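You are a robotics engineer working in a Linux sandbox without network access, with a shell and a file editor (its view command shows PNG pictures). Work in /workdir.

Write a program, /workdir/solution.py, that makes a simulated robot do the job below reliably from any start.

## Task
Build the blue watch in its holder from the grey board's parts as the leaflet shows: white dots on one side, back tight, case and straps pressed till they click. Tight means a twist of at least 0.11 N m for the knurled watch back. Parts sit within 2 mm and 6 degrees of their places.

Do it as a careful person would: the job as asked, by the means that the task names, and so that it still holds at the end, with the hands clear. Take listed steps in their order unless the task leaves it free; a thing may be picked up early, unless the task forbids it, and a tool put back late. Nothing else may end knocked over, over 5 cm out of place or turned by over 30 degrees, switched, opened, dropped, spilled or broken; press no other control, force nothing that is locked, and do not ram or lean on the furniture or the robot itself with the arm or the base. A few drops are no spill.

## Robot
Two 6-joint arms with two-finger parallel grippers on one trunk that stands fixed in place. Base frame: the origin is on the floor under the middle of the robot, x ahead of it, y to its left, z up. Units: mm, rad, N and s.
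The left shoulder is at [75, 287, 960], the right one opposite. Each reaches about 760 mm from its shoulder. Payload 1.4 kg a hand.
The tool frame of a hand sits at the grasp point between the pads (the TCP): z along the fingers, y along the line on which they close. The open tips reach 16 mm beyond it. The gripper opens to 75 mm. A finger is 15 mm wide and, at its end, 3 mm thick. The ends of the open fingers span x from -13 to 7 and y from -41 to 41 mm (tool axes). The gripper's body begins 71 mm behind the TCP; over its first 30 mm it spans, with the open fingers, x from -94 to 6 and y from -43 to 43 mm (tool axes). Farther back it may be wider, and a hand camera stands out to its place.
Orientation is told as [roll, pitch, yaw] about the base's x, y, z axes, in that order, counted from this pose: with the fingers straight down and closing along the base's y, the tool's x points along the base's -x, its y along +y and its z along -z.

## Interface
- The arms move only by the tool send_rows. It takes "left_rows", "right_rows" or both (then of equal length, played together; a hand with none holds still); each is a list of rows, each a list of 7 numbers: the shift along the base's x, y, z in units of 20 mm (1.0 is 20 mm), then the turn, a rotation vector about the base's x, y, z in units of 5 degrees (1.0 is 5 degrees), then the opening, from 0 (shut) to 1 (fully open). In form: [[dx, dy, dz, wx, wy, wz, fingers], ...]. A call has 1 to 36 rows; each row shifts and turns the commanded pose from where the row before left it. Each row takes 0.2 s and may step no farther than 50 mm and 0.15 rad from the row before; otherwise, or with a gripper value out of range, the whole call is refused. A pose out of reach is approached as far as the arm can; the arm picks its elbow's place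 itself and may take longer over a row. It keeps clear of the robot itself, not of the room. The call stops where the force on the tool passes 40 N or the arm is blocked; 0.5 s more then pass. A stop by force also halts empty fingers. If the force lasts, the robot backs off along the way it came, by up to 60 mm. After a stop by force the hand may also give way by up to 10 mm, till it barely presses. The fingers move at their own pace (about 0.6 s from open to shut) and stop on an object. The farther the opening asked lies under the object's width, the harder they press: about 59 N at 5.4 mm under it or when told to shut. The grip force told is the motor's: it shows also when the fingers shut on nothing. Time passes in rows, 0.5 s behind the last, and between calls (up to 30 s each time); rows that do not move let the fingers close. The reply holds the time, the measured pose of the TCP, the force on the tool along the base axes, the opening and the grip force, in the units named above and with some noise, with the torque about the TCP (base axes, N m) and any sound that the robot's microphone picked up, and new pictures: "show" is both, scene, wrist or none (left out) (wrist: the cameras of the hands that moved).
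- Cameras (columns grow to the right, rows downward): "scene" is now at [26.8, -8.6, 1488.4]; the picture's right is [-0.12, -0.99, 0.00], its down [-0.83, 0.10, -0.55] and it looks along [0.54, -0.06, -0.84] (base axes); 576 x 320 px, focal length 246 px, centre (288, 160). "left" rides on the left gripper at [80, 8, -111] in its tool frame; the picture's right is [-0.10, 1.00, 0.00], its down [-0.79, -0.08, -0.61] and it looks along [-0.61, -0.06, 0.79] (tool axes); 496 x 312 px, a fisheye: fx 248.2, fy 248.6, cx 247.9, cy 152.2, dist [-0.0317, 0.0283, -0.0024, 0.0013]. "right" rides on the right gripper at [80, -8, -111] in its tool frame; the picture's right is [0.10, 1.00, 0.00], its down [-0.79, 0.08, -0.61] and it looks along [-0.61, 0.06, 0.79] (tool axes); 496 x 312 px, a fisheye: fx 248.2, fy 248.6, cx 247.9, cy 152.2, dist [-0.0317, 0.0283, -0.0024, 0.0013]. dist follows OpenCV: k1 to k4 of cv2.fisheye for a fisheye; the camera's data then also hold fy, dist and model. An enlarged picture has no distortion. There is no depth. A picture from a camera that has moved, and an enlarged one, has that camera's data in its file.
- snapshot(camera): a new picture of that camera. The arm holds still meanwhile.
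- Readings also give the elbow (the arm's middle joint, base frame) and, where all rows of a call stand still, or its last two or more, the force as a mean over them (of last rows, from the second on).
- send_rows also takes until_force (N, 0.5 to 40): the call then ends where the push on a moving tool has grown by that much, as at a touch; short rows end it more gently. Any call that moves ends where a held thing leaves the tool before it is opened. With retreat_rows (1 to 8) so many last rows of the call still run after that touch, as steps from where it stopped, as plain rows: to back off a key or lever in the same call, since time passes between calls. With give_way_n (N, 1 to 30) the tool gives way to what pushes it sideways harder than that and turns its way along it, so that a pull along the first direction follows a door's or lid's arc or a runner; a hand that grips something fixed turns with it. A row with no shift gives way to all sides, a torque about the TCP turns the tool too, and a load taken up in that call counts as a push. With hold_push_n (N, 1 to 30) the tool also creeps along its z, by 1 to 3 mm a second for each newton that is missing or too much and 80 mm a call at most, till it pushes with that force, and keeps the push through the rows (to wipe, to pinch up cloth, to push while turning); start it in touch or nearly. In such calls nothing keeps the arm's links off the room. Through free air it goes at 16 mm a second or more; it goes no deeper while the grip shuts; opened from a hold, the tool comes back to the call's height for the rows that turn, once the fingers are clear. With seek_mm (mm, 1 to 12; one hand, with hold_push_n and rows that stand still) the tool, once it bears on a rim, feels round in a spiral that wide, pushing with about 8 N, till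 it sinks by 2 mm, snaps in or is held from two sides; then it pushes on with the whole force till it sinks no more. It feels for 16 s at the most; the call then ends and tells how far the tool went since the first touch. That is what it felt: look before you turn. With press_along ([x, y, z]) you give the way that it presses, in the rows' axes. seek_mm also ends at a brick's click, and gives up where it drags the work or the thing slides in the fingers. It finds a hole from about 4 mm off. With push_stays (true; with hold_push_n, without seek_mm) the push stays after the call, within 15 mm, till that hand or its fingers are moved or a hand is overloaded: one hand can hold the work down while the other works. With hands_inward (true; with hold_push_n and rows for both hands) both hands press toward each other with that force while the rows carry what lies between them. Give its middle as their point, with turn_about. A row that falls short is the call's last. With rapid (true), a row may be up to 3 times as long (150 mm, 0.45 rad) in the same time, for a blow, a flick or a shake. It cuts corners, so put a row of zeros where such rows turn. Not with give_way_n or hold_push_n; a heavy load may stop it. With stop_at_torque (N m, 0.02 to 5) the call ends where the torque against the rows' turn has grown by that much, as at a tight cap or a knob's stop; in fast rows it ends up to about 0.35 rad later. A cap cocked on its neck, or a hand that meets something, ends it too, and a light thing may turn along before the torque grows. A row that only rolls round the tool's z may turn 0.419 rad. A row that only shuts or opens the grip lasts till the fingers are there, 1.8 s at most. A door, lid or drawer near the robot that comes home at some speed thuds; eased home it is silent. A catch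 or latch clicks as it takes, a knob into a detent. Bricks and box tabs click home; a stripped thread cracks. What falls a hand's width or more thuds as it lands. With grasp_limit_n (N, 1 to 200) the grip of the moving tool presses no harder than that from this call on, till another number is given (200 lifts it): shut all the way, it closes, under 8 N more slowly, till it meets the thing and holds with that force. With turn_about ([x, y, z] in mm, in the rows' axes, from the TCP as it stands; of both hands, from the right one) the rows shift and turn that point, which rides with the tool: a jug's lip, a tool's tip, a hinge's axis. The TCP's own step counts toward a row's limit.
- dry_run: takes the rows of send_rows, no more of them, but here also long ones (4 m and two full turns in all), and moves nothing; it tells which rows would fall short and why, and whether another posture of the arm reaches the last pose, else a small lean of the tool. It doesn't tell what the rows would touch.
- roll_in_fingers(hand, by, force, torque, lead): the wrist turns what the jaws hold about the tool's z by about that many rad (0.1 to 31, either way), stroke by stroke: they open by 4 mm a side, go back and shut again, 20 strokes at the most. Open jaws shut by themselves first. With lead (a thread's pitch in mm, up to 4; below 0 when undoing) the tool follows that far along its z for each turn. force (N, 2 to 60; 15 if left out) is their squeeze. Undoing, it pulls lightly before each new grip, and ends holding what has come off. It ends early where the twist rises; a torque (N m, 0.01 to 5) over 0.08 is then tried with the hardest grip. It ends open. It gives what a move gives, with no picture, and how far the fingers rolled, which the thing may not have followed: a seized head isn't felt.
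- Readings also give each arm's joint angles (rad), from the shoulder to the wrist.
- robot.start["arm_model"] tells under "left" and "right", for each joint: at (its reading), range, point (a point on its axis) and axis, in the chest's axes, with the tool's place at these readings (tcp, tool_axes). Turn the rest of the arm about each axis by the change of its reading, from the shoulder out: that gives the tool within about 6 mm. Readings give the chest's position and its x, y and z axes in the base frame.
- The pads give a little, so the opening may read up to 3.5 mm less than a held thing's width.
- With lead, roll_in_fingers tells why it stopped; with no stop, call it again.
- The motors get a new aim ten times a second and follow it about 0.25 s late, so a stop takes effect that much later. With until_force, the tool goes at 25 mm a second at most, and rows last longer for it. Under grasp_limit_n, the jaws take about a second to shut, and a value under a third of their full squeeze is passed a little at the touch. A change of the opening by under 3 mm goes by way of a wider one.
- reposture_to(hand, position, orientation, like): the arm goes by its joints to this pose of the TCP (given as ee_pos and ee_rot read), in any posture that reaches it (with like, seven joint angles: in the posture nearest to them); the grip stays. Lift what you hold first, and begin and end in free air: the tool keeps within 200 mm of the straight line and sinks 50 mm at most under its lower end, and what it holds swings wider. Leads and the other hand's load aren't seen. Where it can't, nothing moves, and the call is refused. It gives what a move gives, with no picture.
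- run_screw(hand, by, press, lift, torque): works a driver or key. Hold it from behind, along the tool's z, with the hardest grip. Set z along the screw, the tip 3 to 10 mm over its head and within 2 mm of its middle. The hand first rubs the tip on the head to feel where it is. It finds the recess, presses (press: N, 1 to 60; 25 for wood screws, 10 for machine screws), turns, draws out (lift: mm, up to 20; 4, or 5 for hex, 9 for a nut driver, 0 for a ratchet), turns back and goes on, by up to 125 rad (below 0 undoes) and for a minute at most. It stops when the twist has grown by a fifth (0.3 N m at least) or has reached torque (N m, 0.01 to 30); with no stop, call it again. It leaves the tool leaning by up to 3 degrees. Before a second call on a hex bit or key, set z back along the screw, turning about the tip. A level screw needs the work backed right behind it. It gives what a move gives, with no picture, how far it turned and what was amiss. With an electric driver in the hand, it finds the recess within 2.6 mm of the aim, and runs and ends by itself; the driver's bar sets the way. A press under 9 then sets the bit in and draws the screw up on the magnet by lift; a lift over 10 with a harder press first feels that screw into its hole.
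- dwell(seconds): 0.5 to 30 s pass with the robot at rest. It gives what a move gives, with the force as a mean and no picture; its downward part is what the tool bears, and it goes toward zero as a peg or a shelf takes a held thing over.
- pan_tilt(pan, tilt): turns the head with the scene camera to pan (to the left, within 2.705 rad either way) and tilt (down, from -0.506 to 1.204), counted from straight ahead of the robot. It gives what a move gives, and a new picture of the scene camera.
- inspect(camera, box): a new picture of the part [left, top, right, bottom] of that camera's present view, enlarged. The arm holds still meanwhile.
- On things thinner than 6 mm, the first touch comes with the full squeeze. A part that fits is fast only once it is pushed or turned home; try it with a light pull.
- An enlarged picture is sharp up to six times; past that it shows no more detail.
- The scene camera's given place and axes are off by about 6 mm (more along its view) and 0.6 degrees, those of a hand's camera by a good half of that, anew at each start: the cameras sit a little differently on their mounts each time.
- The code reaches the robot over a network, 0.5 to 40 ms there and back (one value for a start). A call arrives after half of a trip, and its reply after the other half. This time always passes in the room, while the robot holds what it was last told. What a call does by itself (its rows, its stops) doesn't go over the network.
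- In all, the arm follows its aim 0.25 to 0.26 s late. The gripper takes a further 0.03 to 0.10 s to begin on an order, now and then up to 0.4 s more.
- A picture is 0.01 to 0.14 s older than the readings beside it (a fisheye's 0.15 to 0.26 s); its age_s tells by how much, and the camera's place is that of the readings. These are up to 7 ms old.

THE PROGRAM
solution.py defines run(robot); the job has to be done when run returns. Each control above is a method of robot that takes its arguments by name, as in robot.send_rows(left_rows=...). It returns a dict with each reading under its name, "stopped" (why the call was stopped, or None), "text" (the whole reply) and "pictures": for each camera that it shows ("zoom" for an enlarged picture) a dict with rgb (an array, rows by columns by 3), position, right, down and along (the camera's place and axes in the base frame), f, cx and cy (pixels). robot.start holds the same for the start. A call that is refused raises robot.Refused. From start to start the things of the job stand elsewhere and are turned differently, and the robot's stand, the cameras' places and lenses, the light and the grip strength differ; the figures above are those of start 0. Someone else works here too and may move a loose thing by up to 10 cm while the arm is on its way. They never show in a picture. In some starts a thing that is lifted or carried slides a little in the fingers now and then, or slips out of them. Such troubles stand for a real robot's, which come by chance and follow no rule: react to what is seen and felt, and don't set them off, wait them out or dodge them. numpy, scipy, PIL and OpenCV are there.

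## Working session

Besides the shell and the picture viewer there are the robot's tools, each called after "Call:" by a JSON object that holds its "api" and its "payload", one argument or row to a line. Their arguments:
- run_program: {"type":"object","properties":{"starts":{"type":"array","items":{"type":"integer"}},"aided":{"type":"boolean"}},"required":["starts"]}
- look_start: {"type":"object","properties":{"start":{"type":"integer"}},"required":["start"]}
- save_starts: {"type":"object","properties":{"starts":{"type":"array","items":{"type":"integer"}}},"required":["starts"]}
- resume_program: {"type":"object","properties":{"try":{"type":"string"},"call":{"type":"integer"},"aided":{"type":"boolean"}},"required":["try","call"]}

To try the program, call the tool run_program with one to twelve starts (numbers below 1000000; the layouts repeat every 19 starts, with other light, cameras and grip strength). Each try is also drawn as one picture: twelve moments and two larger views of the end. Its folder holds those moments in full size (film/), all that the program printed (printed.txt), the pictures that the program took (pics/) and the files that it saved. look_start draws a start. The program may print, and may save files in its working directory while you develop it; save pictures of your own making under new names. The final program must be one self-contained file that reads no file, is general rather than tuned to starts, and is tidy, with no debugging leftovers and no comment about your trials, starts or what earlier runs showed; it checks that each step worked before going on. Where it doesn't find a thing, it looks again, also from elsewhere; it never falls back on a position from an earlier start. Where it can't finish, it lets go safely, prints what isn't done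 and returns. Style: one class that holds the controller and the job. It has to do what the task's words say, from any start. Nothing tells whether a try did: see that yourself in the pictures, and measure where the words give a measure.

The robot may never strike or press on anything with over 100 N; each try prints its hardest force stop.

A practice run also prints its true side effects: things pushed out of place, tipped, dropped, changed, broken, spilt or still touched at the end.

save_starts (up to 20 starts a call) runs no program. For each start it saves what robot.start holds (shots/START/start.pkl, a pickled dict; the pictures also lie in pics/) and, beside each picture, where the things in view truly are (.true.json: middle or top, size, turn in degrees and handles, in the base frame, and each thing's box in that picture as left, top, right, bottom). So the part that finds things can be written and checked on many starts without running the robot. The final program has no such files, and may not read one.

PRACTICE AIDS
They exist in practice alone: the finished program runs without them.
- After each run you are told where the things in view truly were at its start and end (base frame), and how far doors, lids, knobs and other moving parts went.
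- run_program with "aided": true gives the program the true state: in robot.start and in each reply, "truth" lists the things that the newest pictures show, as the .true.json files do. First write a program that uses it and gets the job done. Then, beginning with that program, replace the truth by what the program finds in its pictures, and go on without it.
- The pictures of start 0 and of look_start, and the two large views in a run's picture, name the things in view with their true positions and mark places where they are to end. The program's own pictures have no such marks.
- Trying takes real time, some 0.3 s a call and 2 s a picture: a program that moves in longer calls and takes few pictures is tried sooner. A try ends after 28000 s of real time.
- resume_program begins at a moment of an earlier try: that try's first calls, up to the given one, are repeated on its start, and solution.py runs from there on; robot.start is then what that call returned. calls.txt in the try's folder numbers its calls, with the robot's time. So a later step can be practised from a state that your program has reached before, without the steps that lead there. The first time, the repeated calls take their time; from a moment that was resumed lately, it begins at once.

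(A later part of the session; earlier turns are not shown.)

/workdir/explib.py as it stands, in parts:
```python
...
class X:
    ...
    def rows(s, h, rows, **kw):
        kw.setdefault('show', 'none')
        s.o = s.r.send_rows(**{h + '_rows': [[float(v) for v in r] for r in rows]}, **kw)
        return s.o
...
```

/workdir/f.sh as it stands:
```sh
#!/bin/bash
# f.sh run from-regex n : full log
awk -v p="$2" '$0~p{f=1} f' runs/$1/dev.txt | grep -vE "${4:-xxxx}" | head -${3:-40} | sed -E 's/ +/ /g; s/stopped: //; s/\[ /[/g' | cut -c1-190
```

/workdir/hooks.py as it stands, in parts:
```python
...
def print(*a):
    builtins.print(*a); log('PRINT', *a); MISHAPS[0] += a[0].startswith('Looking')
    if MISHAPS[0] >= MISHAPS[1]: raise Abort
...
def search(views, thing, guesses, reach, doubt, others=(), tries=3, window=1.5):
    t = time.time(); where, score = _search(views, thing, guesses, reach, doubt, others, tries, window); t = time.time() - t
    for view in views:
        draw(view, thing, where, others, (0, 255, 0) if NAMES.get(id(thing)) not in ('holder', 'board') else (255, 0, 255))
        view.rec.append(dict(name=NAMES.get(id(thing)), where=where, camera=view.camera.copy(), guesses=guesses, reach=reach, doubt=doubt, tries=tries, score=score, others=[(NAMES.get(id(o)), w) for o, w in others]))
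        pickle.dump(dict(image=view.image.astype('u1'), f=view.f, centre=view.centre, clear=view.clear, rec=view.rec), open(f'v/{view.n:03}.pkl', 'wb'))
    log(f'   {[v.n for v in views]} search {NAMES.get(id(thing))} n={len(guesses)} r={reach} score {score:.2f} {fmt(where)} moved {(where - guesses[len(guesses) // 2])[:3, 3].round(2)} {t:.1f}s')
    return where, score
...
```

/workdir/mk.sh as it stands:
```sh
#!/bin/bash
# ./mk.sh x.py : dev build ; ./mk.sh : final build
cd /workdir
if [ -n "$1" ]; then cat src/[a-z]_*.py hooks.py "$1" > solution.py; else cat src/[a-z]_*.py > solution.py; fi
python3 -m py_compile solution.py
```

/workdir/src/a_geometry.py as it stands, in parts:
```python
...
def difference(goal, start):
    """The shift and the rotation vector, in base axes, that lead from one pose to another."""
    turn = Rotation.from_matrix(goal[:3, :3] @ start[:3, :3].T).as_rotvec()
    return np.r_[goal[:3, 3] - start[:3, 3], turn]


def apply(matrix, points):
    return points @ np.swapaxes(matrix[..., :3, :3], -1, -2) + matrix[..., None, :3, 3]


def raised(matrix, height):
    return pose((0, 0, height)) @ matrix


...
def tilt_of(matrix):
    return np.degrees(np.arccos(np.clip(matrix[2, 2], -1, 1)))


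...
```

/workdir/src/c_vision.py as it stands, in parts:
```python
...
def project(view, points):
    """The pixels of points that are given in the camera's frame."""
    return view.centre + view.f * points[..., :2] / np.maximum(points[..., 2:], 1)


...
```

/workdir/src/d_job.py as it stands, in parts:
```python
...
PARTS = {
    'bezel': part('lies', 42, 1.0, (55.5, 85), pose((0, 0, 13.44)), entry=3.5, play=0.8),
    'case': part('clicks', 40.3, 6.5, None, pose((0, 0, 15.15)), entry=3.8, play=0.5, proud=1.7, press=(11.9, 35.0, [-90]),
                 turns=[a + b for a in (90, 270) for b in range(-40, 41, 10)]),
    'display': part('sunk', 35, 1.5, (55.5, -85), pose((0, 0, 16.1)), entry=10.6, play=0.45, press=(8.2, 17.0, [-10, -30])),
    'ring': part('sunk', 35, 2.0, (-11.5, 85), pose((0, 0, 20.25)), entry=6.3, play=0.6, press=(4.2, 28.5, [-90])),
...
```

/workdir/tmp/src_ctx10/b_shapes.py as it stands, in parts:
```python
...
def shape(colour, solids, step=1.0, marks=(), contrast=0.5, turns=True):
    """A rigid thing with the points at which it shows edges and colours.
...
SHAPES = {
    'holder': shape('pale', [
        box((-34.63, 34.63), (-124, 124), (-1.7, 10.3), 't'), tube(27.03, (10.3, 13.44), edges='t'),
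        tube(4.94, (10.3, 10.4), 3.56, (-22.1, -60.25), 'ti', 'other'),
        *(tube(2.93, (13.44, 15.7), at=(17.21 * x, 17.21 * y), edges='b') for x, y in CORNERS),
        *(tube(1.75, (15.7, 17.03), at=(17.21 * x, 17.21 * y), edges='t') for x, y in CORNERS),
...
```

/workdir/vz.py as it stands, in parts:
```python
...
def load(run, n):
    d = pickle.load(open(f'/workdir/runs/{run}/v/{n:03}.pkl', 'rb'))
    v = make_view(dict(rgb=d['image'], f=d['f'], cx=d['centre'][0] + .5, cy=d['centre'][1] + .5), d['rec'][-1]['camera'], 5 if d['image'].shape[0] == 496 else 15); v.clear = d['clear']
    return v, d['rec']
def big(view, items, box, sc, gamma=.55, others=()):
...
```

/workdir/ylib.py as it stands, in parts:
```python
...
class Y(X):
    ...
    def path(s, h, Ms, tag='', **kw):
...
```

```bash
cd /workdir && ./f.sh 042_start27 '^drop_in display' 90 'fingers|plan' 
```

```text
drop_in display @call 294 t=511.2 real 735
 [41] search holder n=3 r=15 score 2.22 [466.06 201.06 781.24] rpy[-0.6 -0.6 0.2] moved [0.33 1.45 -0.46] 1.3s
 [41] search display n=1 r=2.5 score 1.93 [466.27 199.64 825.15] rpy[0.4 -0.9 -0.4] moved [0.02 0.02 0.32] 0.1s
 [41] search case n=1 r=2 score 1.61 [465.95 200.19 796.91] rpy[0. -0. -0.3] moved [0.23 0.58 0.06] 0.4s
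 seen [1.13 -0.79 27.35 0.41 -0.88 -0.16] case [0.23 0.58 0. ] rpy[0. 0. -0.4]
 settle True in 3: miss [0.68 -0.74 -0.28 -0.46 -0.2 -0.01] F 2.5
 [42] search holder n=1 r=5 score 2.24 [465.38 198.43 781.76] rpy[-0. -0.1 0.2] moved [-0.34 -1.18 0.06] 1.6s
 [42] search display n=1 r=2.5 score 1.95 [464.91 202.42 812.06] rpy[0.5 0.1 -0.3] moved [0.08 0.08 0.14] 0.1s
 [42] search case n=1 r=2 score 1.66 [466.13 199.93 796.94] rpy[-0. 0. 0.] moved [0.41 0.32 0.09] 0.3s
 seen [-0.41 2.25 14.26 0.46 0.11 -0.32] case [0.41 0.32 0. ] rpy[0. 0. -0.1]
 settle True in 12: miss [0.23 -0.17 -0.86 0.85 -0.3 0.01] F 3.3
 [43] search holder n=1 r=5 score 2.23 [465.67 197.99 781.44] rpy[-0.3 0.1 0. ] moved [-0.05 -1.62 -0.26] 1.1s
 [43] search display n=1 r=2.5 score 1.93 [465.11 201.82 811.83] rpy[-0.4 0.1 0.2] moved [0.01 0.03 0.01] 0.1s
 [43] search case n=1 r=2 score 1.66 [466.13 199.56 796.94] rpy[-0. 0. -0.] moved [0.41 -0.05 0.09] 0.2s
 seen [-0.21 2.02 14.03 -0.37 0.1 0.2 ] case [0.41 -0.05 0. ] rpy[0. 0. -0.1]
 settle True in 7: miss [-0.02 -0.25 -1.24 0.99 -0.06 -0.04] F 3.8
 [44] search holder n=1 r=5 score 2.24 [465.54 199.24 781.77] rpy[0.1 -0.1 0.1] moved [-0.19 -0.37 0.07] 0.4s
 [44] search display n=1 r=2.5 score 1.91 [465.55 200.42 811.88] rpy[-1.4 0.3 -0. ] moved [-0.03 -0.04 0.01] 0.0s
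 [44] search case n=1 r=2 score 1.57 [466.14 198.45 796.94] rpy[0. 0. -0.] moved [0.42 -1.16 0.09] 0.1s
 seen [0.23 1.75 14.08 -1.37 0.28 0.02] case [0.42 -1.16 0. ] rpy[0. 0. -0.2]
 settle True in 4: miss [-0.31 -0.37 -0.99 1.69 -0.39 0.43] F 3.5
 [45] search holder n=1 r=5 score 2.26 [465.64 198.65 781.46] rpy[-0. -0. -0.1] moved [-0.09 -0.96 -0.24] 0.9s
 [45] search display n=1 r=2.5 score 1.92 [465.73 199.96 811.85] rpy[-1.5 0.1 -0.1] moved [0.01 -0.03 -0.08] 0.1s
 [45] search case n=1 r=2 score 1.54 [466.01 198.16 796.95] rpy[-0. 0. -0.3] moved [0.29 -1.45 0.1 ] 0.1s
 seen [0.53 1.56 14.05 -1.53 0.11 0.23] case [0.29 -1.45 0. ] rpy[0. 0. -0.4]
 settle False in 9: miss [-0.59 -0.57 -0.65 1.53 -0.29 0.17] F 6.0
 [46] search holder n=1 r=5 score 2.27 [465.53 199.15 781.22] rpy[-0. 0. 0.1] moved [-0.19 -0.46 -0.48] 2.1s
 [46] search display n=1 r=2.5 score 1.94 [465.98 199.47 811.86] rpy[-1.4 0.2 -0.4] moved [0.01 0.05 0.03] 0.1s
 [46] search case n=1 r=2 score 1.58 [465.89 198.1 796.94] rpy[0. 0. -0.6] moved [0.16 -1.51 0.09] 0.3s
 seen [0.91 1.13 14.06 -1.44 0.26 0.15] case [0.16 -1.51 0. ] rpy[0. 0. -0.7]
 settle False in 12: miss [-1.49 -0.17 -1.74 -0.82 -0.39 -0.43] F 2.9
 [47] search holder n=1 r=5 score 2.23 [465.34 202.54 782.63] rpy[0.3 0.1 0.4] moved [-0.39 2.93 0.93] 0.7s
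 [47] search display n=1 r=2.5 score 1.92 [467.05 195.98 812.45] rpy[0.3 -0.3 -0.2] moved [0.17 0.23 0.52] 0.1s
 [47] search case n=1 r=2 score 1.61 [465.55 199.58 796.9 ] rpy[0. 0. -0.1] moved [-0.17 -0.03 0.05] 0.2s
 seen [2.32 -3.84 14.65 0.28 -0.29 -0.14] case [-0.18 -0.03 0. ] rpy[0. 0. -0.2]
 settle False in 12: miss [-1.31 0.26 -0.61 -1.65 0.05 0.02] F 3.7
 [48] search holder n=1 r=5 score 2.19 [464.41 202.05 781.94] rpy[-0.1 0.4 0.3] moved [-1.32 2.44 0.24] 0.7s
 [48] search display n=1 r=2.5 score 1.94 [467.12 197.12 812.32] rpy[2.2 -0.4 -0.3] moved [-0.01 0.05 -0.07] 0.1s
 [48] search case n=1 r=2 score 1.62 [465.66 200.4 796.94] rpy[0. 0. 0.9] moved [-0.06 0.79 0.09] 0.2s
 seen [2.28 -3.5 14.52 2.21 -0.41 -1.1 ] case [-0.06 0.79 0. ] rpy[0. 0. 0.7]
 settle False in 12: miss [2.48 -1.4 1.06 -0.85 -0.6 -0.27] F 3.0
 [49] search holder n=1 r=5 score 2.20 [468.38 196.82 781.53] rpy[-0.3 -0.6 0. ] moved [2.66 -2.79 -0.17] 0.7s
 [49] search display n=1 r=2.5 score 1.90 [459.89 204.45 811.15] rpy[1.6 1.4 1.1] moved [-0.09 -0.21 -0.33] 0.1s
 [49] search case n=1 r=2 score 1.47 [465.44 200.43 796.86] rpy[-0. -0. -0.7] moved [-0.28 0.82 0.01] 0.2s
 seen [-4.74 3.78 13.35 1.6 1.41 1.78] case [-0.28 0.82 0. ] rpy[0. 0. -0.8]
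 settle False in 12: miss [1.15 0.14 2.1 -0.24 -1.11 0.86] F -1.1
 [50] search holder n=1 r=5 score 2.23 [466.14 200.31 781.91] rpy[0.3 -0.2 0.1] moved [0.42 0.7 0.21] 0.6s
 [50] search display n=1 r=2.5 score 1.95 [463.15 199.99 809.58] rpy[0.2 1.4 -1.4] moved [0.01 0.03 -0.01] 0.1s
 [50] search case n=1 r=2 score 1.73 [466.09 198.61 796.96] rpy[-0. -0. -0.2] moved [0.37 -1. 0.11] 0.1s
 seen [-2.12 1.15 11.78 0.27 1.41 -1.25] case [0.37 -1. 0. ] rpy[0. 0. -0.3]
 settle False in 12: miss [1.39 -0.45 -1.09 0.09 -0.53 -0.24] F 0.6
 [51] search holder n=1 r=5 score 2.24 [465.88 199.4 781.63] rpy[-0.1 -0.1 0.1] moved [0.16 -0.21 -0.07] 0.6s
 [51] search display n=1 r=2.5 score 1.92 [463.75 199.45 813.02] rpy[-0. 0.6 0.1] moved [-0.02 -0.02 -0.05] 0.1s
 [51] search case n=1 r=2 score 1.35 [466.37 196.63 796.94] rpy[-0. 0. 0.4] moved [0.65 -2.98 0.09] 0.1s
 seen [-1.8 2.6 15.22 -0.04 0.58 -0.28] case [0.64 -2.98 0. ] rpy[0. 0. 0.3]
 settle False in 12: miss [1.48 -1.27 0.88 0.77 -0.52 -0.02] F 0.9
 [52] search holder n=1 r=5 score 2.26 [466.25 198.33 781.53] rpy[-0.1 -0. -0. ] moved [0.53 -1.28 -0.17] 0.7s
 [52] search display n=1 r=2.5 score 1.94 [463.56 199.4 811.22] rpy[-0.5 0.6 0.5] moved [-0. 0.03 0.03] 0.1s
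 [52] search case n=1 r=2 score 1.47 [466.35 197.7 796.91] rpy[-0. 0. 0.4] moved [0.63 -1.91 0.06] 0.1s
 seen [-1.98 1.47 13.42 -0.49 0.57 0.14] case [0.63 -1.91 0. ] rpy[0. 0. 0.3]
 settle False in 12: miss [1.48 -0.77 0.67 0.89 -0.63 0.08] F 2.8
 [53] search holder n=1 r=5 score 2.27 [466.12 199.07 781.76] rpy[0. 0. 0.1] moved [0.4 -0.54 0.06] 0.6s
 [53] search display n=1 r=2.5 score 1.93 [463.67 199.3 811.19] rpy[-0.3 0.6 0.4] moved [0.02 0.05 0.02] 0.1s
 [53] search case n=1 r=2 score 1.57 [466.15 197.2 796.94] rpy[-0. 0. -0.] moved [0.42 -2.41 0.09] 0.3s
 seen [-1.65 1.86 13.39 -0.33 0.57 0.38] case [0.42 -2.41 0. ] rpy[0. 0. -0.1]
 release [463.67 199.3 811.19] rpy[-0.3 0.6 0.4] F 2.8
 moved in release [-3.6 0.2 0.2 0. 0.6 0.7]
examine display @call 434 t=647.7 real 903
 [54] search holder n=3 r=12 score 1.98 [463.59 204.05 783.39] rpy[1.4 0.5 0.8] moved [-2.13 4.44 1.69] 0.7s
 [54] search case n=1 r=2 score 0.21 [466.37 198.96 796.88] rpy[-0. -0. 0.2] moved [0.64 -0.65 0.03] 0.1s
PRINT Looking again, since the case has left its seat.
survey @call 441 t=657.1 real 911
 [55] search holder n=60 r=(200, 400) score 1.71 [465.93 199.55 781.73] rpy[0.1 0.1 -179.3] moved [-54.07 199.55 0.03] 5.9s
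 [56] search holder n=65 r=15 score 1.71 [466.41 199.81 780.94] rpy[0.9 -0.1 -179.8] moved [0.47 0.26 -0.79] 4.8s
 [56] search holder n=65 r=15 score 1.99 [466.36 199.8 781. ] rpy[-0.9 0.1 0.2] moved [0.43 0.25 -0.73] 4.4s
 [55] search board n=60 r=(200, 400) score 1.83 [506.33 -73.8 780.13] rpy[-0.2 -0.1 0.6] moved [-13.67 -73.8 0.13] 1.7s
 [57] search board n=65 r=15 score 1.84 [505.97 -73.59 780.34] rpy[-0.8 -0.1 0.3] moved [-0.36 0.21 0.2 ] 1.9s
 [57] search board n=65 r=15 score 1.59 [506.01 -73.58 780.3 ] rpy[0.9 0.1 -179.7] moved [-0.32 0.22 0.16] 2.1s
 [55] search leaflet n=13 r=(100, 200) score 1.62 [557.13 314.73 783.35] rpy[-0.6 -54.4 10.8] moved [1.2 25.08 1.65] 0.6s
 scene error 8.1 [465.93 199.65 781.7 ] rpy[0. 0. 0.2] [506.22 -73.64 780. ] rpy[0. 0. 0.3]
calibrate left @call 449 t=668.0 real 946
 [58] search holder n=135 r=40 score 2.18 [461.06 210.35 776.77] rpy[1.4 0.8 -4.1] moved [-4.88 10.69 -4.93] 12.1s
 errors [-4.9 -5.35 2.83 -2.17 -0.26 4.61] mount [83.24 12.6 -111.77]
calibrate right @call 455 t=711.7 real 974
 [59] search board n=135 r=40 score 2.05 [501.38 -48.39 789.15] rpy[2.1 -3.7 3. ] moved [-4.84 25.26 9.15] 5.8s
 errors [25.41 -9.76 -2.89 4.26 -1.18 -2.49] mount [84.9 -7.22 -114.45]
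 [60] search ring n=1 r=8 score 1.56 [493.07 11.67 793.99] rpy[0. 0. 0.3] moved [-1.22 0.37 -0.01] 0.1s
 [60] search back n=1 r=8 score 1.74 [493.76 -63.38 793.99] rpy[-0. -0. 0.3] moved [-0.91 0.32 -0.01] 0.1s
 [60] search buckle strap n=1 r=8 score 1.70 [494.64 -113.46 793.98] rpy[0. 0. 0.9] moved [0.22 0.25 -0.02] 0.1s
 [60] search holed strap n=1 r=8 score 1.86 [443.54 -53.86 794.03] rpy[-0.1 0. 0.7] moved [-0.58 0.1 0.03] 0.1s
```

```bash
cd /workdir && cat devv.py | head -20; cat > t43.py <<'EOF'
from vz import *
import glob, os
for run in sys.argv[1:]:
    out = []
    for f in sorted(glob.glob(f'runs/{run}/v/*.pkl')):
        n = int(os.path.basename(f)[:3]); v, rec = load(run, n)
        names = [r['name'] for r in rec]
        if 'case' not in names or 'holder' not in names: continue
        r = [r for r in rec if r['name'] == 'case'][0]
        h = [r for r in rec if r['name'] == 'holder'][-1]
        H = r['camera'] @ inv(h['camera']) @ h['where']
        v.camera = r['camera']
        seat = H @ PARTS['case'].seat
        if np.abs(r['where'] - seat)[:3, 3].max() > 4: continue
        others = [(SHAPES[a], w) for a, w in r['others']]
        w, s = search([v], SHAPES['case'], [raised(seat, z) for z in (0, 1, 2, 3)], 3, (1, 1, 1, 2, 2, 1), others, 3)
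        d = difference(w, seat) * [1, 1, 1, 57, 57, 57]
        out.append(f'{n}:{d[2]:.1f}/{tilt_of(w):.1f}({s:.2f},{r["score"]:.2f})')
    print(run, *out)
EOF
./mk.sh x0.py; python3 t43.py 042_start27 042_start24 042_start26 042_start22
```

```text
"""dev helpers for the real program's vision"""
import os; os.environ['OMP_NUM_THREADS'] = '1'; os.environ['OPENBLAS_NUM_THREADS'] = '1'
import pickle, json, glob, time, sys
exec(''.join(open(f'/workdir/src/{n}.py').read() for n in ('a_geometry', 'b_shapes', 'c_vision')))
from dev import grid
np.set_printoptions(suppress=True, linewidth=200, precision=2)
def overlay(view, items, im=None, others=(), col=(0, 255, 0), gamma=.8):
    if im is None: im = np.clip(255 * (view.image / 255.)**gamma, 0, 255).astype('u1')
    for thing, where in items:
        e = thing.edges[unhidden(view, thing, where, thing.edges[:, :3], others)]
        uv = project(view, apply(inv(view.camera) @ where, e[:, :3]))
        for u in uv[in_picture(view, uv)]: cv2.circle(im, tuple(np.round(u * 16).astype(int)), 6, col, -1, cv2.LINE_AA, 4)
    return im
TN = {'holder': 'watch holder', 'board': 'watch kit board', 'leaflet': 'watch leaflet', 'bezel': 'orange bezel', 'case': 'blue watch case', 'display': 'round display board',
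      'ring': 'yellow retaining ring', 'back': 'knurled watch back', 'buckle strap': 'buckle strap', 'holed strap': 'holed strap'}Traceback (most recent call last):
  File "/workdir/t43.py", line 13, in <module>
    seat = H @ PARTS['case'].seat
               ^^^^^
NameError: name 'PARTS' is not defined
```

```bash
cd /workdir && sed -i "s/PARTS\['case'\].seat/pose((0, 0, 15.15))/" t43.py && python3 t43.py 042_start27 042_start24 042_start26 042_start22
```

```text
042_start27 29:0.9/0.5(1.91,1.88) 30:0.8/0.4(1.84,1.88) 33:-0.2/0.5(1.91,1.83) 34:2.0/1.3(1.82,1.83) 41:1.7/1.3(1.61,1.61) 42:2.2/0.9(1.68,1.66) 43:2.0/1.0(1.69,1.66) 44:2.2/1.0(1.58,1.57) 45:2.7/1.2(1.59,1.54) 46:2.2/1.1(1.63,1.58) 47:2.0/1.9(1.61,1.61) 48:1.7/1.1(1.60,1.62) 49:2.2/3.1(1.73,1.47) 50:1.8/0.6(1.80,1.73) 51:3.4/3.8(1.66,1.35) 52:2.6/1.9(1.69,1.47) 53:2.6/2.1(1.66,1.57) 54:0.9/0.4(0.21,0.21) 61:1.1/0.6(0.16,0.18) 68:1.4/1.3(0.21,0.16)
042_start24 42:1.1/0.4(1.96,1.91) 43:1.6/0.6(1.86,1.91) 46:-0.1/0.4(1.93,1.84) 47:2.3/1.0(1.85,1.84) 54:1.9/1.2(1.71,1.70) 55:1.4/0.6(1.66,1.65) 56:1.8/0.6(1.66,1.66) 57:1.8/0.6(1.67,1.66) 58:1.4/0.4(1.67,1.65) 59:1.6/0.6(1.63,1.63) 60:1.9/0.8(1.61,1.61) 61:1.6/0.7(1.61,1.61) 62:1.9/0.8(1.60,1.59) 63:1.9/0.8(1.59,1.61) 64:1.7/0.6(1.61,1.63) 65:2.0/0.6(1.61,1.62) 66:1.6/0.8(1.62,1.64) 67:-0.1/0.5(1.91,1.91) 68:1.8/1.0(1.81,1.82) 69:0.2/0.6(1.86,1.86) 70:0.2/0.5(1.83,1.84) 71:-0.2/0.5(1.91,1.91) 72:-0.2/0.0(1.81,1.81) 73:0.2/0.5(1.87,1.88) 74:0.1/0.6(1.86,1.87) 75:-0.3/0.6(1.91,1.91) 76:-0.2/0.1(1.79,1.79) 77:0.4/0.5(1.85,1.86) 78:-0.0/0.7(1.89,1.88) 79:-0.2/0.6(1.91,1.92) 80:-0.1/0.1(1.80,1.80) 81:0.3/0.4(1.86,1.88) 82:-0.0/0.7(1.89,1.88) 83:-0.3/0.6(1.91,1.91) 84:-0.2/0.0(1.81,1.80) 85:-0.1/0.8(1.88,1.88) 86:-0.1/0.8(1.87,1.87) 87:-0.3/0.6(1.91,1.91) 88:-0.2/0.1(1.80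,1.80) 89:0.2/0.5(1.88,1.90) 90:-0.0/0.8(1.87,1.87) 91:-0.3/0.6(1.91,1.91) 92:-0.2/0.0(1.80,1.80) 93:0.0/0.7(1.85,1.88) 94:-0.1/0.8(1.88,1.91) 95:-0.2/0.5(1.91,1.91) 96:-0.2/0.0(1.80,1.80) 97:0.3/0.5(1.87,1.89)
042_start26 30:0.4/0.5(1.90,1.81) 31:0.9/0.7(1.74,1.81) 34:-0.3/0.3(1.87,1.81) 35:-0.1/0.7(1.74,1.81) 42:-0.1/0.6(1.53,1.53) 43:-0.1/0.5(1.41,1.41) 44:-0.0/0.1(1.46,1.46) 45:0.0/0.4(1.48,1.48) 46:-0.3/0.4(1.84,1.84) 47:-0.2/0.6(1.68,1.67)
042_start22 33:0.8/0.6(1.91,1.85) 34:2.7/1.0(1.85,1.85) 37:-0.2/0.5(1.89,1.84) 38:1.8/1.3(1.81,1.84) 45:1.1/1.2(1.67,1.66) 46:2.0/1.0(1.57,1.55) 47:1.4/0.4(1.63,1.60) 48:1.4/0.5(1.60,1.60) 49:0.0/0.5(1.86,1.86) 50:-0.3/0.2(1.75,1.74) 51:0.5/0.4(1.81,1.83) 52:0.3/0.5(1.77,1.81) 53:-0.1/0.5(1.86,1.87) 54:-0.3/0.1(1.76,1.75) 55:0.4/0.5(1.82,1.83) 56:0.2/0.6(1.83,1.84) 57:-0.5/0.7(1.85,1.85) 58:0.2/0.2(1.78,1.78) 59:0.2/0.7(1.85,1.86) 60:0.1/0.7(1.85,1.84) 61:-0.6/0.7(1.86,1.86) 62:-0.4/0.1(1.80,1.79)
```

```bash
cd /workdir && python3 - <<'EOF'
from vz import *
ims=[]
for run,n in (('042_start27',41),('042_start27',44),('042_start27',51),('042_start24',54),('042_start24',58),('042_start26',44)):
    v,rec=load(run,n)
    r=[r for r in rec if r['name']=='case'][0]
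    c=project(v,apply(inv(r['camera'])@r['where'],np.array([[0,0,12.]])))[0].astype(int)
    x0=max(0,min(c[0]-130,496-260)); y0=max(0,min(c[1]-130,v.image.shape[0]-260))
    ims.append(big(v,[],(x0,y0,x0+260,y0+260),2.2,.6))
cv2.imwrite('/tmp/m.png',np.vstack([np.hstack(ims[:3]),np.hstack(ims[3:])])[:,:,::-1])
EOF
./f.sh 042_start24 '^drop_in display' 60 'fingers|plan|search' | head -50
```

```text
drop_in display @call 389 t=723.0 real 973
 seen [-0.1 -2.03 25.39 1.2 -0.95 -0.17] case [-0.24 0.27 0. ] rpy[0. 0. -0.4]
 settle True in 2: miss [0.28 -0.38 0. -0.28 -0.08 -0.23] F 1.3
 seen [-0.2 1.12 14.57 0.68 -0.22 0.24] case [-0.29 0.09 0. ] rpy[0. 0. -0.4]
 settle True in 9: miss [-0.16 -0.26 0.29 -0.42 0.42 0.27] F 1.5
 seen [0.3 1.06 13.9 0.47 -0.5 -0.17] case [-0.04 0.07 0. ] rpy[0. 0. -0.6]
 settle True in 4: miss [0.05 -0.39 -0.46 -0.22 0.36 0.11] F 1.1
 seen [0.31 1.07 13.9 0.3 -0.37 -0.2 ] case [0.14 -0.03 0. ] rpy[0. 0. -0.6]
 settle True in 3: miss [-0.22 -0.24 0.23 -0.14 0.41 0.54] F 1.6
 seen [0.33 1.1 13.98 0.11 -0.45 -0.16] case [0.19 -0.22 0. ] rpy[0. 0. -0.6]
 settle True in 8: miss [-0.16 -0.2 -0.1 0.53 -0.05 0.38] F 2.2
 seen [0.32 0.96 14.02 -0.32 -0.2 -0.19] case [0.07 -0.94 0. ] rpy[0. 0. -0.8]
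 settle True in 4: miss [-0.1 -0.52 0.11 0.47 0.12 0.36] F 1.7
 seen [0.32 0.94 14.04 -0.52 -0.13 -0.14] case [0.13 -1. 0. ] rpy[0. 0. -0.9]
 settle True in 8: miss [-0.4 -0.5 -0.28 0.97 0.12 -0.03] F 3.0
 seen [0.33 0.9 14.03 -0.95 -0.04 -0.09] case [0.16 -1.06 0. ] rpy[0. 0. -0.8]
 settle True in 2: miss [0.58 0.3 -0.34 1.33 -0.32 -0.02] F 2.7
 seen [0.32 0.86 14.01 -1.04 -0. -0.08] case [0.18 -1.09 0. ] rpy[0. 0. -0.8]
 settle True in 1: miss [-0.38 -0.05 -0.1 1.44 -0.11 0.08] F 2.9
 seen [-0.32 -1.06 14.45 -2.16 -0.07 0.14] case [0.19 -1.06 0. ] rpy[0. 0. -0.8]
 settle False in 12: miss [0.37 0.78 -0.28 1.9 0.2 -0.25] F 2.2
 seen [-0.33 -1.1 14.5 -2.1 -0.29 0.25] case [0.23 -1.04 0. ] rpy[0. 0. -0.7]
 settle True in 4: miss [0.22 0.41 -0.05 1.75 0.29 -0.25] F 1.3
 seen [-0.28 -1.17 14.68 -1.93 -0.5 0.44] case [0.13 -1. 0. ] rpy[0. 0. -0.9]
 settle True in 2: miss [0.03 0.82 0.25 1.75 0.66 -0.55] F 2.8
 seen [-0.27 -1.09 14.5 -1.86 -0.69 0.33] case [0.26 -1.02 0. ] rpy[0. 0. -0.6]
 release [457.62 105.62 812.3 ] rpy[-1.9 -0.7 -0.3] F 2.8
 moved in release [-0.7 0.5 -0.3 0.2 0.1 -0.2]
examine display @call 467 t=801.9 real 1068
 seen case [-0.4 -0.35 0. ] rpy[0. 0. -0.1]
 seen case [-0.48 -0.49 0. ] rpy[0. 0. -0.1]
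 RESULT False [-0.1 0.6 1.6 -4. -2.1 -5.4] true (480, [460.0, 110.0, 803.0], -95.0, 5)
nudge display 4 @call 480 t=819.8 real 1097
press display 2.4 4 @call 480 t=819.8 real 1097
 seen case [-0.48 -0.32 0. ] rpy[0. 0. 0.1]
 settle True in 13: miss [-1.74 0.41 -3.85 -0.44 0.06 -0.06] F 0.5
 seen case [-0.26 0.1 0. ] rpy[0. 0. 0.1]
 settle True in 5: miss [-1.42 0.11 -3.15 -0.38 0.07 0.01] F -1.0
 clicked False F [2.6, -1.0, 5.1] tip [-0.55 1.04 9.34] rpy[0.5 0.7 -10.1]
 clicked False F [0.4, -0.1, 1.9] tip [-3.8 7.32 9.37] rpy[0.6 0.9 -9.8]
examine display @call 516 t=872.1 real 1132
 seen case [-0.21 0.49 0. ] rpy[0. 0. 0.2]
 seen case [-0.28 0.46 0. ] rpy[0. 0. 0.3]
 RESULT False [-0.1 0.4 1.4 -4.4 -2.1 -5.7] true (530, [460.0, 111.0, 803.0], -95.0, 5)
nudge display 6 @call 530 t=890.0 real 1160
press display 2.3 6 @call 530 t=890.0 real 1160
 seen case [-0.27 0.53 0. ] rpy[0. 0. 0.4]
 settle True in 1: miss [-1.01 0.15 -2.4 -0.58 0.67 0.38] F -0.3
 seen case [-0.28 0.54 0. ] rpy[0. 0. 0.1]
 clicked False F [-1.3, -0.1, 7.3] tip [-1.2 -0.36 9.17] rpy[0.7 0.5 -10.2]
```

View /tmp/m.png

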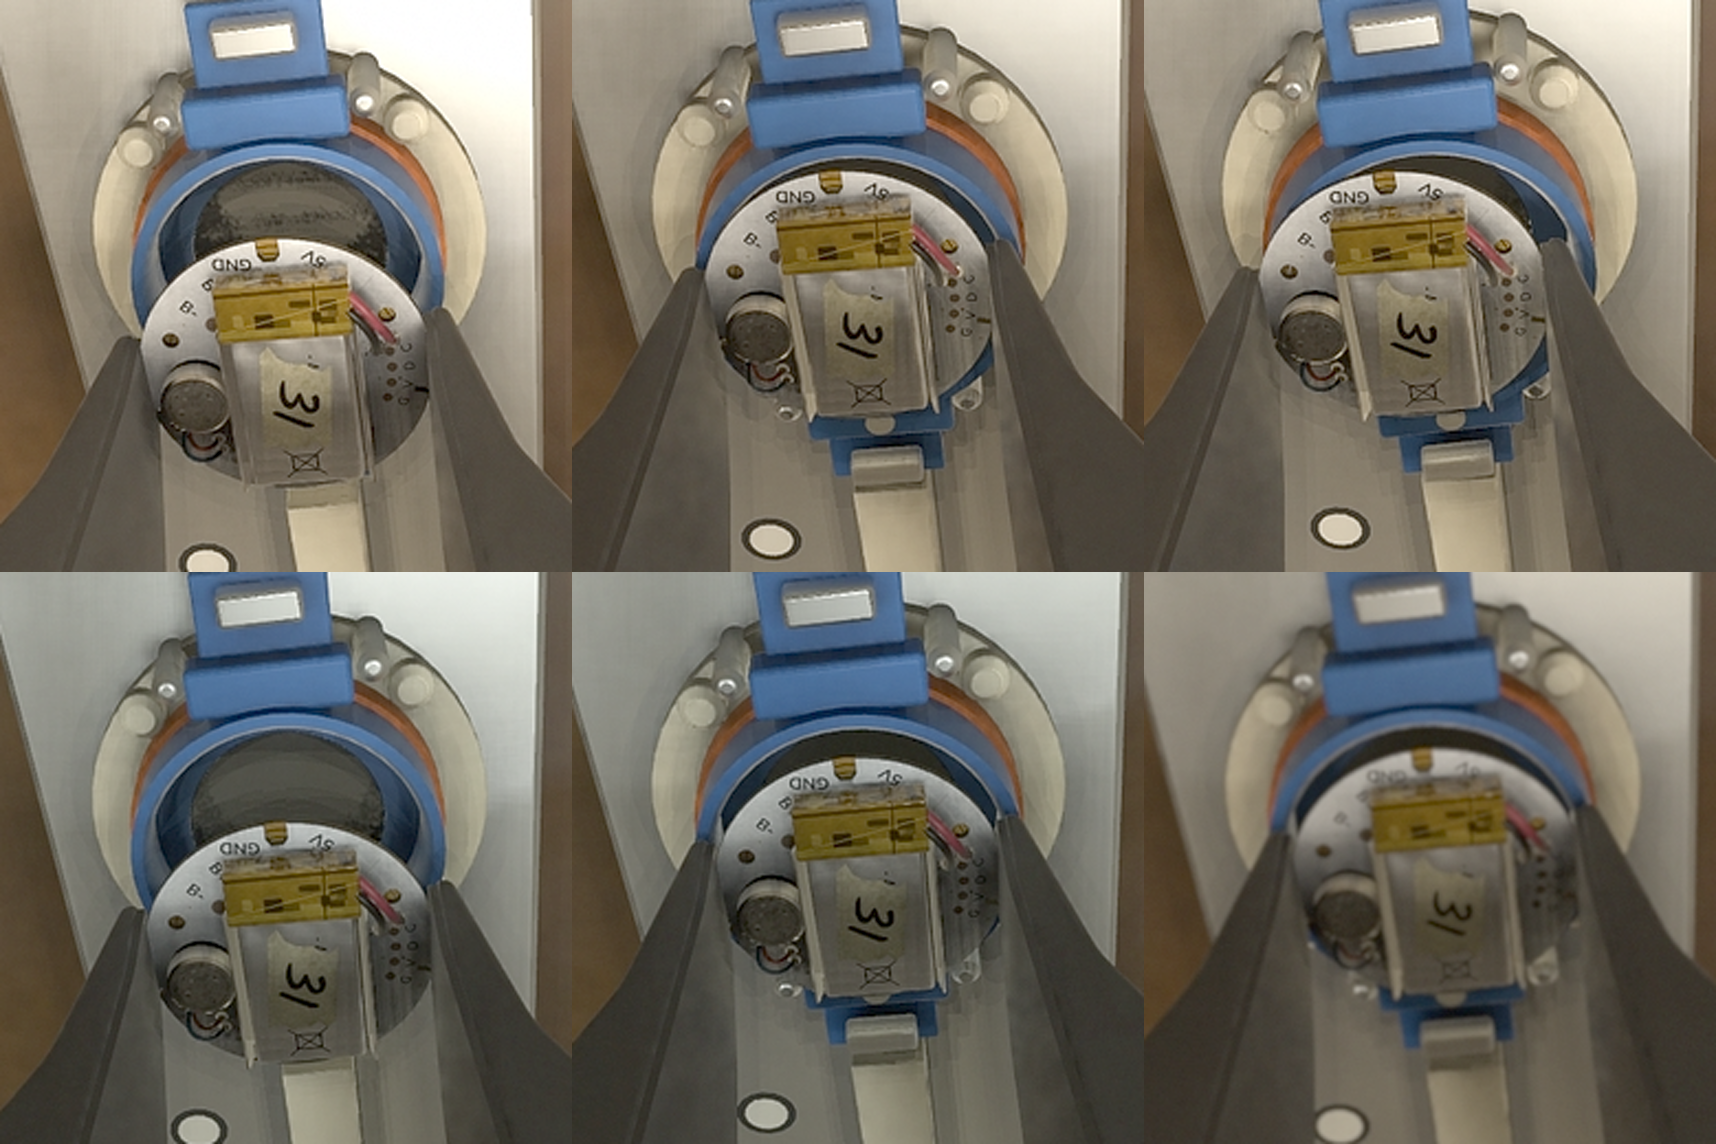

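```bash
cd /workdir && cat > t44.py <<'EOF'
import glob, re, sys, numpy as np
name = sys.argv[1]; rows = []
for d in sorted(sum((glob.glob(f'runs/{p}_start*') for p in sys.argv[2:]), [])):
    on = False; off = np.zeros(2)
    try: L = open(d + '/dev.txt').read().split('\n')
    except: continue
    F = 0
    for l in L:
        if l.startswith('  OFFSET'): off = np.array([float(x) for x in re.findall(r'-?\d+\.\d*', l)])
        if l.startswith('drop_in'): on = l.startswith('drop_in ' + name); k = 0
        elif re.match(r'\w', l): on = False
        if on and l.startswith('  settle'): F = float(l.split()[-1]); mz = [float(x) for x in re.findall(r'-?\d+\.\d*', l)][2]
        if on and l.startswith('  seen ['):
            v = np.array([float(x) for x in re.findall(r'-?\d+\.\d*', l)])
            if k: rows.append((d[5:], k, *(v[:2] + (off if name == 'display' else 0)), v[2], F, mz))
            k += 1
r = np.array([x[2:] for x in rows]); rad = np.hypot(r[:, 0], r[:, 1])
zs = np.arange(np.floor(r[:, 2].min()), r[:, 2].max() + .5, .5)
print('z     ' + ' '.join(f'{a:4.1f}' for a in np.arange(0, 3.01, .25)))
for z in zs[::-1]:
    m = (r[:, 2] >= z) & (r[:, 2] < z + .5)
    print(f'{z:5.1f} ' + ' '.join(f'{n:4d}' if n else '   .' for n in np.histogram(np.minimum(rad[m], 3.1), np.arange(0, 3.26, .25))[0]))
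EOF
python3 t44.py display 036 037 038 039 040 041 042; python3 t44.py ring 036 037 038 039 040 041; python3 t44.py back 036 037 038 039 040 041;  grep OFFSET runs/042_start24/dev.txt
```

```text
z      0.0  0.2  0.5  0.8  1.0  1.2  1.5  1.8  2.0  2.2  2.5  2.8  3.0
 17.5    .    .    .    .    .    .    .    .    .    .    .    .    .
 17.0    .    .    .    1    .    .    .    .    .    .    .    .    .
 16.5    .    .    1    2    3    3    .    .    .    .    .    .    .
 16.0    1    1    4    1    1    .    .    2    1    1    2    .    3
 15.5    .    1    .    .    .    2    .    .    .    1    .    .    1
 15.0    1    .    4    1    2    .    1    2    2    .    1    .    1
 14.5    2    3    2    .    .    2    3    1    2    .    .    .    3
 14.0    4    4    4    3    2    1    1    4    3    1    .    1    1
 13.5    .    7    4    5    3    1    .    .    .    .    .    .    2
 13.0    1    2    8    1    2    2    1    .    2    .    .    .    3
 12.5    3    8    4    2    1    .    .    1    .    .    .    .    .
 12.0    1    7    .    .    1    1    .    1    .    .    .    .    1
 11.5    .    .    1    2    1    .    .    .    .    .    .    .    4
 11.0    .    .    .    .    .    1    .    .    .    .    .    .    .
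z      0.0  0.2  0.5  0.8  1.0  1.2  1.5  1.8  2.0  2.2  2.5  2.8  3.0
 14.5    .    .    .    .    .    .    .    .    .    .    .    .    .
 14.0    .    .    .    .    .    .    .    .    .    .    .    .    1
 13.5    .    .    .    .    .    .    .    .    .    .    .    .    .
 13.0    .    .    .    .    .    .    .    .    .    .    1    .    .
 12.5    .    .    .    .    .    .    .    .    .    .    .    .    .
 12.0    .    .    .    .    .    1    .    .    .    .    .    .    .
 11.5    .    2    .    .    .    .    .    .    .    .    .    .    .
 11.0    .    1    .    .    .    .    .    .    .    .    .    .    .
 10.5    .    .    2    .    1    .    .    .    .    .    .    .    1
 10.0    .    1    2    1    .    2    .    .    .    .    .    .    .
  9.5    .    2    1    3    2    1    .    .    1    .    .    .    .
  9.0    .    .    3    .    1    .    .    .    .    .    .    .    .
  8.5    1    2    7    .    .    .    1    .    .    .    1    .    .
  8.0    5    1    2    1    .    1    1    .    .    .    .    .    .
  7.5    .    1    2    4    .    1    .    .    .    .    .    .    .
  7.0    2    .    1    .    1    1    .    .    .    .    .    .    .
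  6.5    .    .    .    .    .    .    .    .    .    .    .    .    .
  6.0    .    .    .    1    .    .    .    .    .    .    .    .    .
z      0.0  0.2  0.5  0.8  1.0  1.2  1.5  1.8  2.0  2.2  2.5  2.8  3.0
 13.0    .    .    .    .    .    .    .    .    .    .    .    .    .
 12.5    .    .    .    .    1    1    1    4    2    1    2    1    1
 12.0    .    1    1    5   13   14    4    2    4    6    .    1    2
 11.5    .    .    .    .    .    1    .    .    1    .    1    1    .
 11.0    .    .    .    .    .    .    .    .    .    .    .    .    1
 10.5    .    .    .    .    .    .    .    .    .    .    .    .    .
 10.0    .    1    4    1    1    5    3    8    4   11    6    3    7
  9.5    .    3    3    2    1    3    .    3    3    6    5    4    4
  9.0    1    1    2    1    2    .    .    .    1    .    .    .    .
  8.5    .    .    .    .    .    .    1    1    .    .    .    .    .
  8.0    3    1    2    2    2    .    .    .    .    .    .    .    .
  7.5    2    3    4    .    1    2    .    .    .    1    1    .    1
  7.0    .    2    2    5    4    1    4    2    .    .    2    1    .
  6.5    1    5    2    6    1    2    .    1    .    3    3    3    .
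  6.0    1    5    9    2    3    1    4    4    3    2    1    1    .
  5.5    .    3    2    2    3    1    .    1    1    2    .    .    1
  5.0    .    4    2    3    1    6    .    1    .    .    .    .    .
  4.5    .    5    4    2    3    1    .    .    1    .    1    .    2
  4.0    1    2    3    4    1    1    .    1    .    .    .    .    .
  3.5    1    2    3    1    .    .    1    .    .    .    1    .    1
  3.0    .    .    1    .    .    .    .    .    .    .    .    .    .
  2.5    .    .    1    .    .    .    .    .    1    .    .    .    .
  2.0    .    .    1    .    .    .    .    .    .    .    .    .    .
  1.5    .    1    .    .    .    .    .    .    .    .    .    .    .
  1.0    .    .    .    .    .    .    .    .    .    .    .    .    .
  OFFSET [-0.2  -0.83]
```

```bash
cd /workdir && cat j.sh; ./j.sh 042_start24 389 432 | cut -c1-150; ./f.sh 042_start24 '^take left display' 34 'fingers|plan'
```

```text
#!/bin/bash
# j.sh run a b
awk -v a=$2 -v b=$3 '$1>=a&&$1<=b{printf "%s %s cmd %4.0f %4.0f %4.0f %4.0f %4.0f %4.0f got %4.0f %4.0f %4.0f %4.0f %4.0f %4.0f F %s %s %s pos %s %s %s\n",$1,$2,$3,$4,$5,$6,$7,$8,$9,$10,$11,$12,$13,$14,$15,$16,$17,$18,$19,$20}' runs/$1/joints.txt | sed -E 's/ +/ /g'
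389 l cmd -1 -15 10 -7 0 3 got -0 -10 -13 8 0 0 F 2.1 -1.6 -0.2 pos 417.5 -67.4 869.6
390 l cmd 338 -197 393 -193 -3 703 got 334 -196 390 -187 7 702 F 1.9 -1.4 0.1 pos 458.9 101.0 860.7
391 l cmd 2 27 53 -73 -7 -8 got -0 2 62 -78 -6 1 F 0.7 -1.2 -0.2 pos 458.6 100.8 843.5
392 l cmd 0 6 0 -9 11 0 got 1 0 0 0 6 0 F -1.6 1.4 0.7 pos 459.3 101.6 843.5
393 l cmd 0 6 0 -2 -4 0 got -1 3 0 -4 0 0 F -0.9 0.7 0.6 pos 459.8 101.1 842.8
394 l cmd 0 4 0 0 -2 0 got -0 6 0 -3 0 0 F 0.5 -0.2 0.0 pos 459.7 100.9 840.0
396 l cmd 12 8 27 -30 -24 -9 got 14 14 11 -19 -23 -7 F -0.6 -0.3 -0.6 pos 460.5 103.4 830.8
397 l cmd 0 0 6 -8 0 -2 got -0 0 10 -9 0 0 F 0.1 -0.5 1.3 pos 459.9 103.7 828.5
399 l cmd 0 0 0 0 -4 -15 got -0 0 2 -3 0 -14 F 0.0 -0.3 0.4 pos 460.3 103.5 827.9
400 l cmd 0 0 0 0 -3 -2 got -2 0 0 0 0 2 F 0.0 -0.5 1.0 pos 460.3 103.3 827.9
401 l cmd 0 0 0 0 -2 -2 got 2 -2 4 -4 -2 -5 F 1.6 -1.0 3.0 pos 460.3 103.3 827.8
402 l cmd 0 0 0 0 -2 0 got -2 0 0 0 0 2 F 0.2 -0.4 2.5 pos 460.2 103.2 827.6
403 l cmd 0 0 0 0 -2 -2 got -0 0 0 0 0 0 F -0.3 -0.8 2.0 pos 460.2 103.1 827.7
404 l cmd 0 0 0 0 -2 -2 got 2 0 0 2 0 -6 F -1.0 -0.4 1.2 pos 460.0 103.3 827.7
405 l cmd 0 0 0 -6 0 26 got -2 0 0 -4 0 13 F -1.8 0.8 2.8 pos 460.3 103.1 827.4
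406 l cmd 0 0 0 0 -2 0 got -0 0 0 0 0 0 F -1.6 -0.1 1.6 pos 460.3 103.1 827.4
407 l cmd 0 0 0 0 -2 0 got -0 0 0 0 0 1 F -1.8 1.1 1.5 pos 460.2 102.9 827.4
409 l cmd 0 0 0 0 -4 -10 got 2 0 0 0 -5 -3 F -0.7 0.2 2.3 pos 460.4 102.9 827.4
410 l cmd 0 0 0 0 -3 0 got -0 0 0 0 0 0 F -1.7 0.6 2.0 pos 460.4 102.9 827.4
411 l cmd 0 0 0 0 -3 0 got -0 0 0 0 0 2 F -0.8 0.3 1.5 pos 460.3 102.6 827.4
412 l cmd 0 0 0 0 -2 0 got -0 0 0 0 0 0 F -0.6 0.1 1.1 pos 459.9 102.3 827.8
414 l cmd 0 0 0 0 -4 -3 got -0 0 0 0 -2 -2 F -1.9 0.7 2.3 pos 460.1 102.5 827.8
415 l cmd 0 0 0 0 -5 -2 got -0 0 -2 0 0 -2 F -0.2 -0.1 2.0 pos 459.9 101.8 827.8
416 l cmd 0 0 0 0 -2 0 got -2 0 0 0 0 0 F -0.5 -0.9 1.6 pos 459.8 101.5 827.5
418 l cmd 0 0 0 0 -4 -2 got 3 0 0 2 -7 -3 F -0.8 0.2 1.8 pos 460.0 101.7 827.5
419 l cmd 0 0 0 0 -5 -2 got -1 0 0 0 -2 0 F -0.5 0.6 2.0 pos 459.7 101.1 827.5
420 l cmd 0 0 0 0 -2 -2 got 1 0 0 -2 -1 -4 F 1.9 -0.9 3.6 pos 460.0 101.2 827.6
421 l cmd 0 0 0 0 -2 0 got -0 0 0 0 0 0 F 1.5 0.0 2.5 pos 460.0 101.2 827.6
422 l cmd 0 0 0 0 -2 0 got -1 0 0 0 0 0 F 0.6 0.1 2.7 pos 460.0 101.0 827.6
423 l cmd 0 0 0 0 -2 0 got 3 0 0 2 -4 0 F -1.0 1.2 2.3 pos 460.0 101.5 827.4
424 l cmd 0 0 0 0 -2 0 got -2 0 0 0 0 0 F 0.6 0.5 2.1 pos 459.9 101.1 827.5
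425 l cmd 0 0 0 0 -2 0 got -0 0 0 0 0 0 F 0.1 0.6 2.2 pos 459.8 100.8 827.5
427 l cmd 0 0 0 0 -3 -3 got -0 0 0 0 -3 -3 F -1.2 0.6 2.6 pos 459.8 100.5 827.6
428 l cmd 0 0 0 0 -2 0 got -0 0 0 0 0 0 F -0.1 0.4 2.4 pos 459.8 100.5 827.6
429 l cmd 0 0 0 0 -2 0 got -0 0 0 0 0 0 F 0.0 1.6 2.8 pos 459.8 100.5 827.6
430 l cmd 0 0 0 0 -2 0 got -0 0 0 0 0 0 F -0.8 1.7 1.7 pos 459.6 100.4 827.3
432 l cmd 0 0 0 0 -3 -3 got -0 0 -2 0 0 0 F -1.2 0.8 1.7 pos 459.6 100.3 827.4
take left display @call 364 t=686.4 real 947
 [52] search display n=49 r=25 score 2.06 [416.64 -57.57 785.82] rpy[1.3 -0. -60.3] moved [1.38 0.13 5.77] 2.3s
 [53] search display n=9 r=8 score 2.08 [415.74 -57.07 779.71] rpy[1.1 -0.4 -59.9] moved [0.49 0.63 -0.34] 0.5s
 settle True in 10: miss [0.33 -0.73 1.82 -0.63 -0.37 -0.22] F -0.2
 settle True in 2: miss [-0.62 -0.2 -0.08 -0.2 -0.17 0.24] F 0.1
 held [0.33 0. 17.58] rpy[179.9 0.3 89.8] w 33.4 51.0 tool [417.88 -58.29 868.73] rpy[-0.1 0.1 -150.3] true (389, [419.0, -58.0, 850.0], -150.0, 0)
 OFFSET [-0.2 -0.83]
drop_in display @call 389 t=723.0 real 973
 [54] search holder n=3 r=15 score 2.03 [458.85 110.07 782.31] rpy[0.2 -0.1 0. ] moved [1.02 1.52 0.61] 1.2s
 [54] search display n=1 r=2.5 score 1.89 [457.29 105.96 823.19] rpy[1.2 -0.9 -0.7] moved [0.11 0. 1.07] 0.1s
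 [54] search case n=1 r=2 score 1.70 [457.59 108.81 796.92] rpy[0. -0. -0.5] moved [-0.24 0.27 0.07] 0.1s
 seen [-0.1 -2.03 25.39 1.2 -0.95 -0.17] case [-0.24 0.27 0. ] rpy[0. 0. -0.4]
 settle True in 2: miss [0.28 -0.38 0. -0.28 -0.08 -0.23] F 1.3
 [55] search holder n=1 r=5 score 2.15 [457.9 108.37 781.7 ] rpy[-0. 0. -0.] moved [0.07 -0.18 -0. ] 0.5s
 [55] search display n=1 r=2.5 score 1.87 [457.14 108.94 812.37] rpy[0.7 -0.2 -0.3] moved [0.12 0.4 0.58] 0.1s
 [55] search case n=1 r=2 score 1.65 [457.54 108.64 796.98] rpy[-0. -0. -0.5] moved [-0.29 0.1 0.13] 0.1s
 seen [-0.2 1.12 14.57 0.68 -0.22 0.24] case [-0.29 0.09 0. ] rpy[0. 0. -0.4]
 settle True in 9: miss [-0.16 -0.26 0.29 -0.42 0.42 0.27] F 1.5
 [56] search holder n=1 r=5 score 2.12 [457.39 107.77 781.37] rpy[-0.1 0.1 -0.1] moved [-0.43 -0.78 -0.33] 0.6s
 [56] search display n=1 r=2.5 score 1.89 [457.88 108.86 811.7 ] rpy[0.5 -0.5 -0.8] moved [0.01 0.06 0.16] 0.1s
 [56] search case n=1 r=2 score 1.66 [457.78 108.62 796.98] rpy[-0. -0. -0.7] moved [-0.04 0.07 0.13] 0.1s
 seen [0.3 1.06 13.9 0.47 -0.5 -0.17] case [-0.04 0.07 0. ] rpy[0. 0. -0.6]
 settle True in 4: miss [0.05 -0.39 -0.46 -0.22 0.36 0.11] F 1.1
 [57] search holder n=1 r=5 score 2.07 [457.29 107.97 782.05] rpy[-0. -0. -0.] moved [-0.54 -0.58 0.35] 0.6s
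 [57] search display n=1 r=2.5 score 1.83 [458.07 108.76 811.7 ] rpy[0.3 -0.4 -0.8] moved [-0.01 0.01 -0.05] 0.1s
 [57] search case n=1 r=2 score 1.66 [457.97 108.52 796.98] rpy[-0. -0. -0.6] moved [0.14 -0.03 0.13] 0.1s
 seen [0.31 1.07 13.9 0.3 -0.37 -0.2 ] case [0.14 -0.03 0. ] rpy[0. 0. -0.6]
 settle True in 3: miss [-0.22 -0.24 0.23 -0.14 0.41 0.54] F 1.6
 [58] search holder n=1 r=5 score 2.13 [457.73 107.88 781.36] rpy[-0. -0. -0.4] moved [-0.1 -0.67 -0.34] 0.7s
 [58] search display n=1 r=2.5 score 1.86 [458.14 108.61 811.78] rpy[0.1 -0.5 -0.8] moved [0.03 0.03 0.06] 0.1s
 [58] search case n=1 r=2 score 1.65 [458.01 108.33 796.97] rpy[-0. -0. -0.7] moved [0.19 -0.22 0.12] 0.1s
 seen [0.33 1.1 13.98 0.11 -0.45 -0.16] case [0.19 -0.22 0. ] rpy[0. 0. -0.6]
 settle True in 8: miss [-0.16 -0.2 -0.1 0.53 -0.05 0.38] F 2.2
 [59] search holder n=1 r=5 score 2.17 [457.72 108.53 781.65] rpy[0. 0.1 -0. ] moved [-0.11 -0.02 -0.05] 0.7s
```

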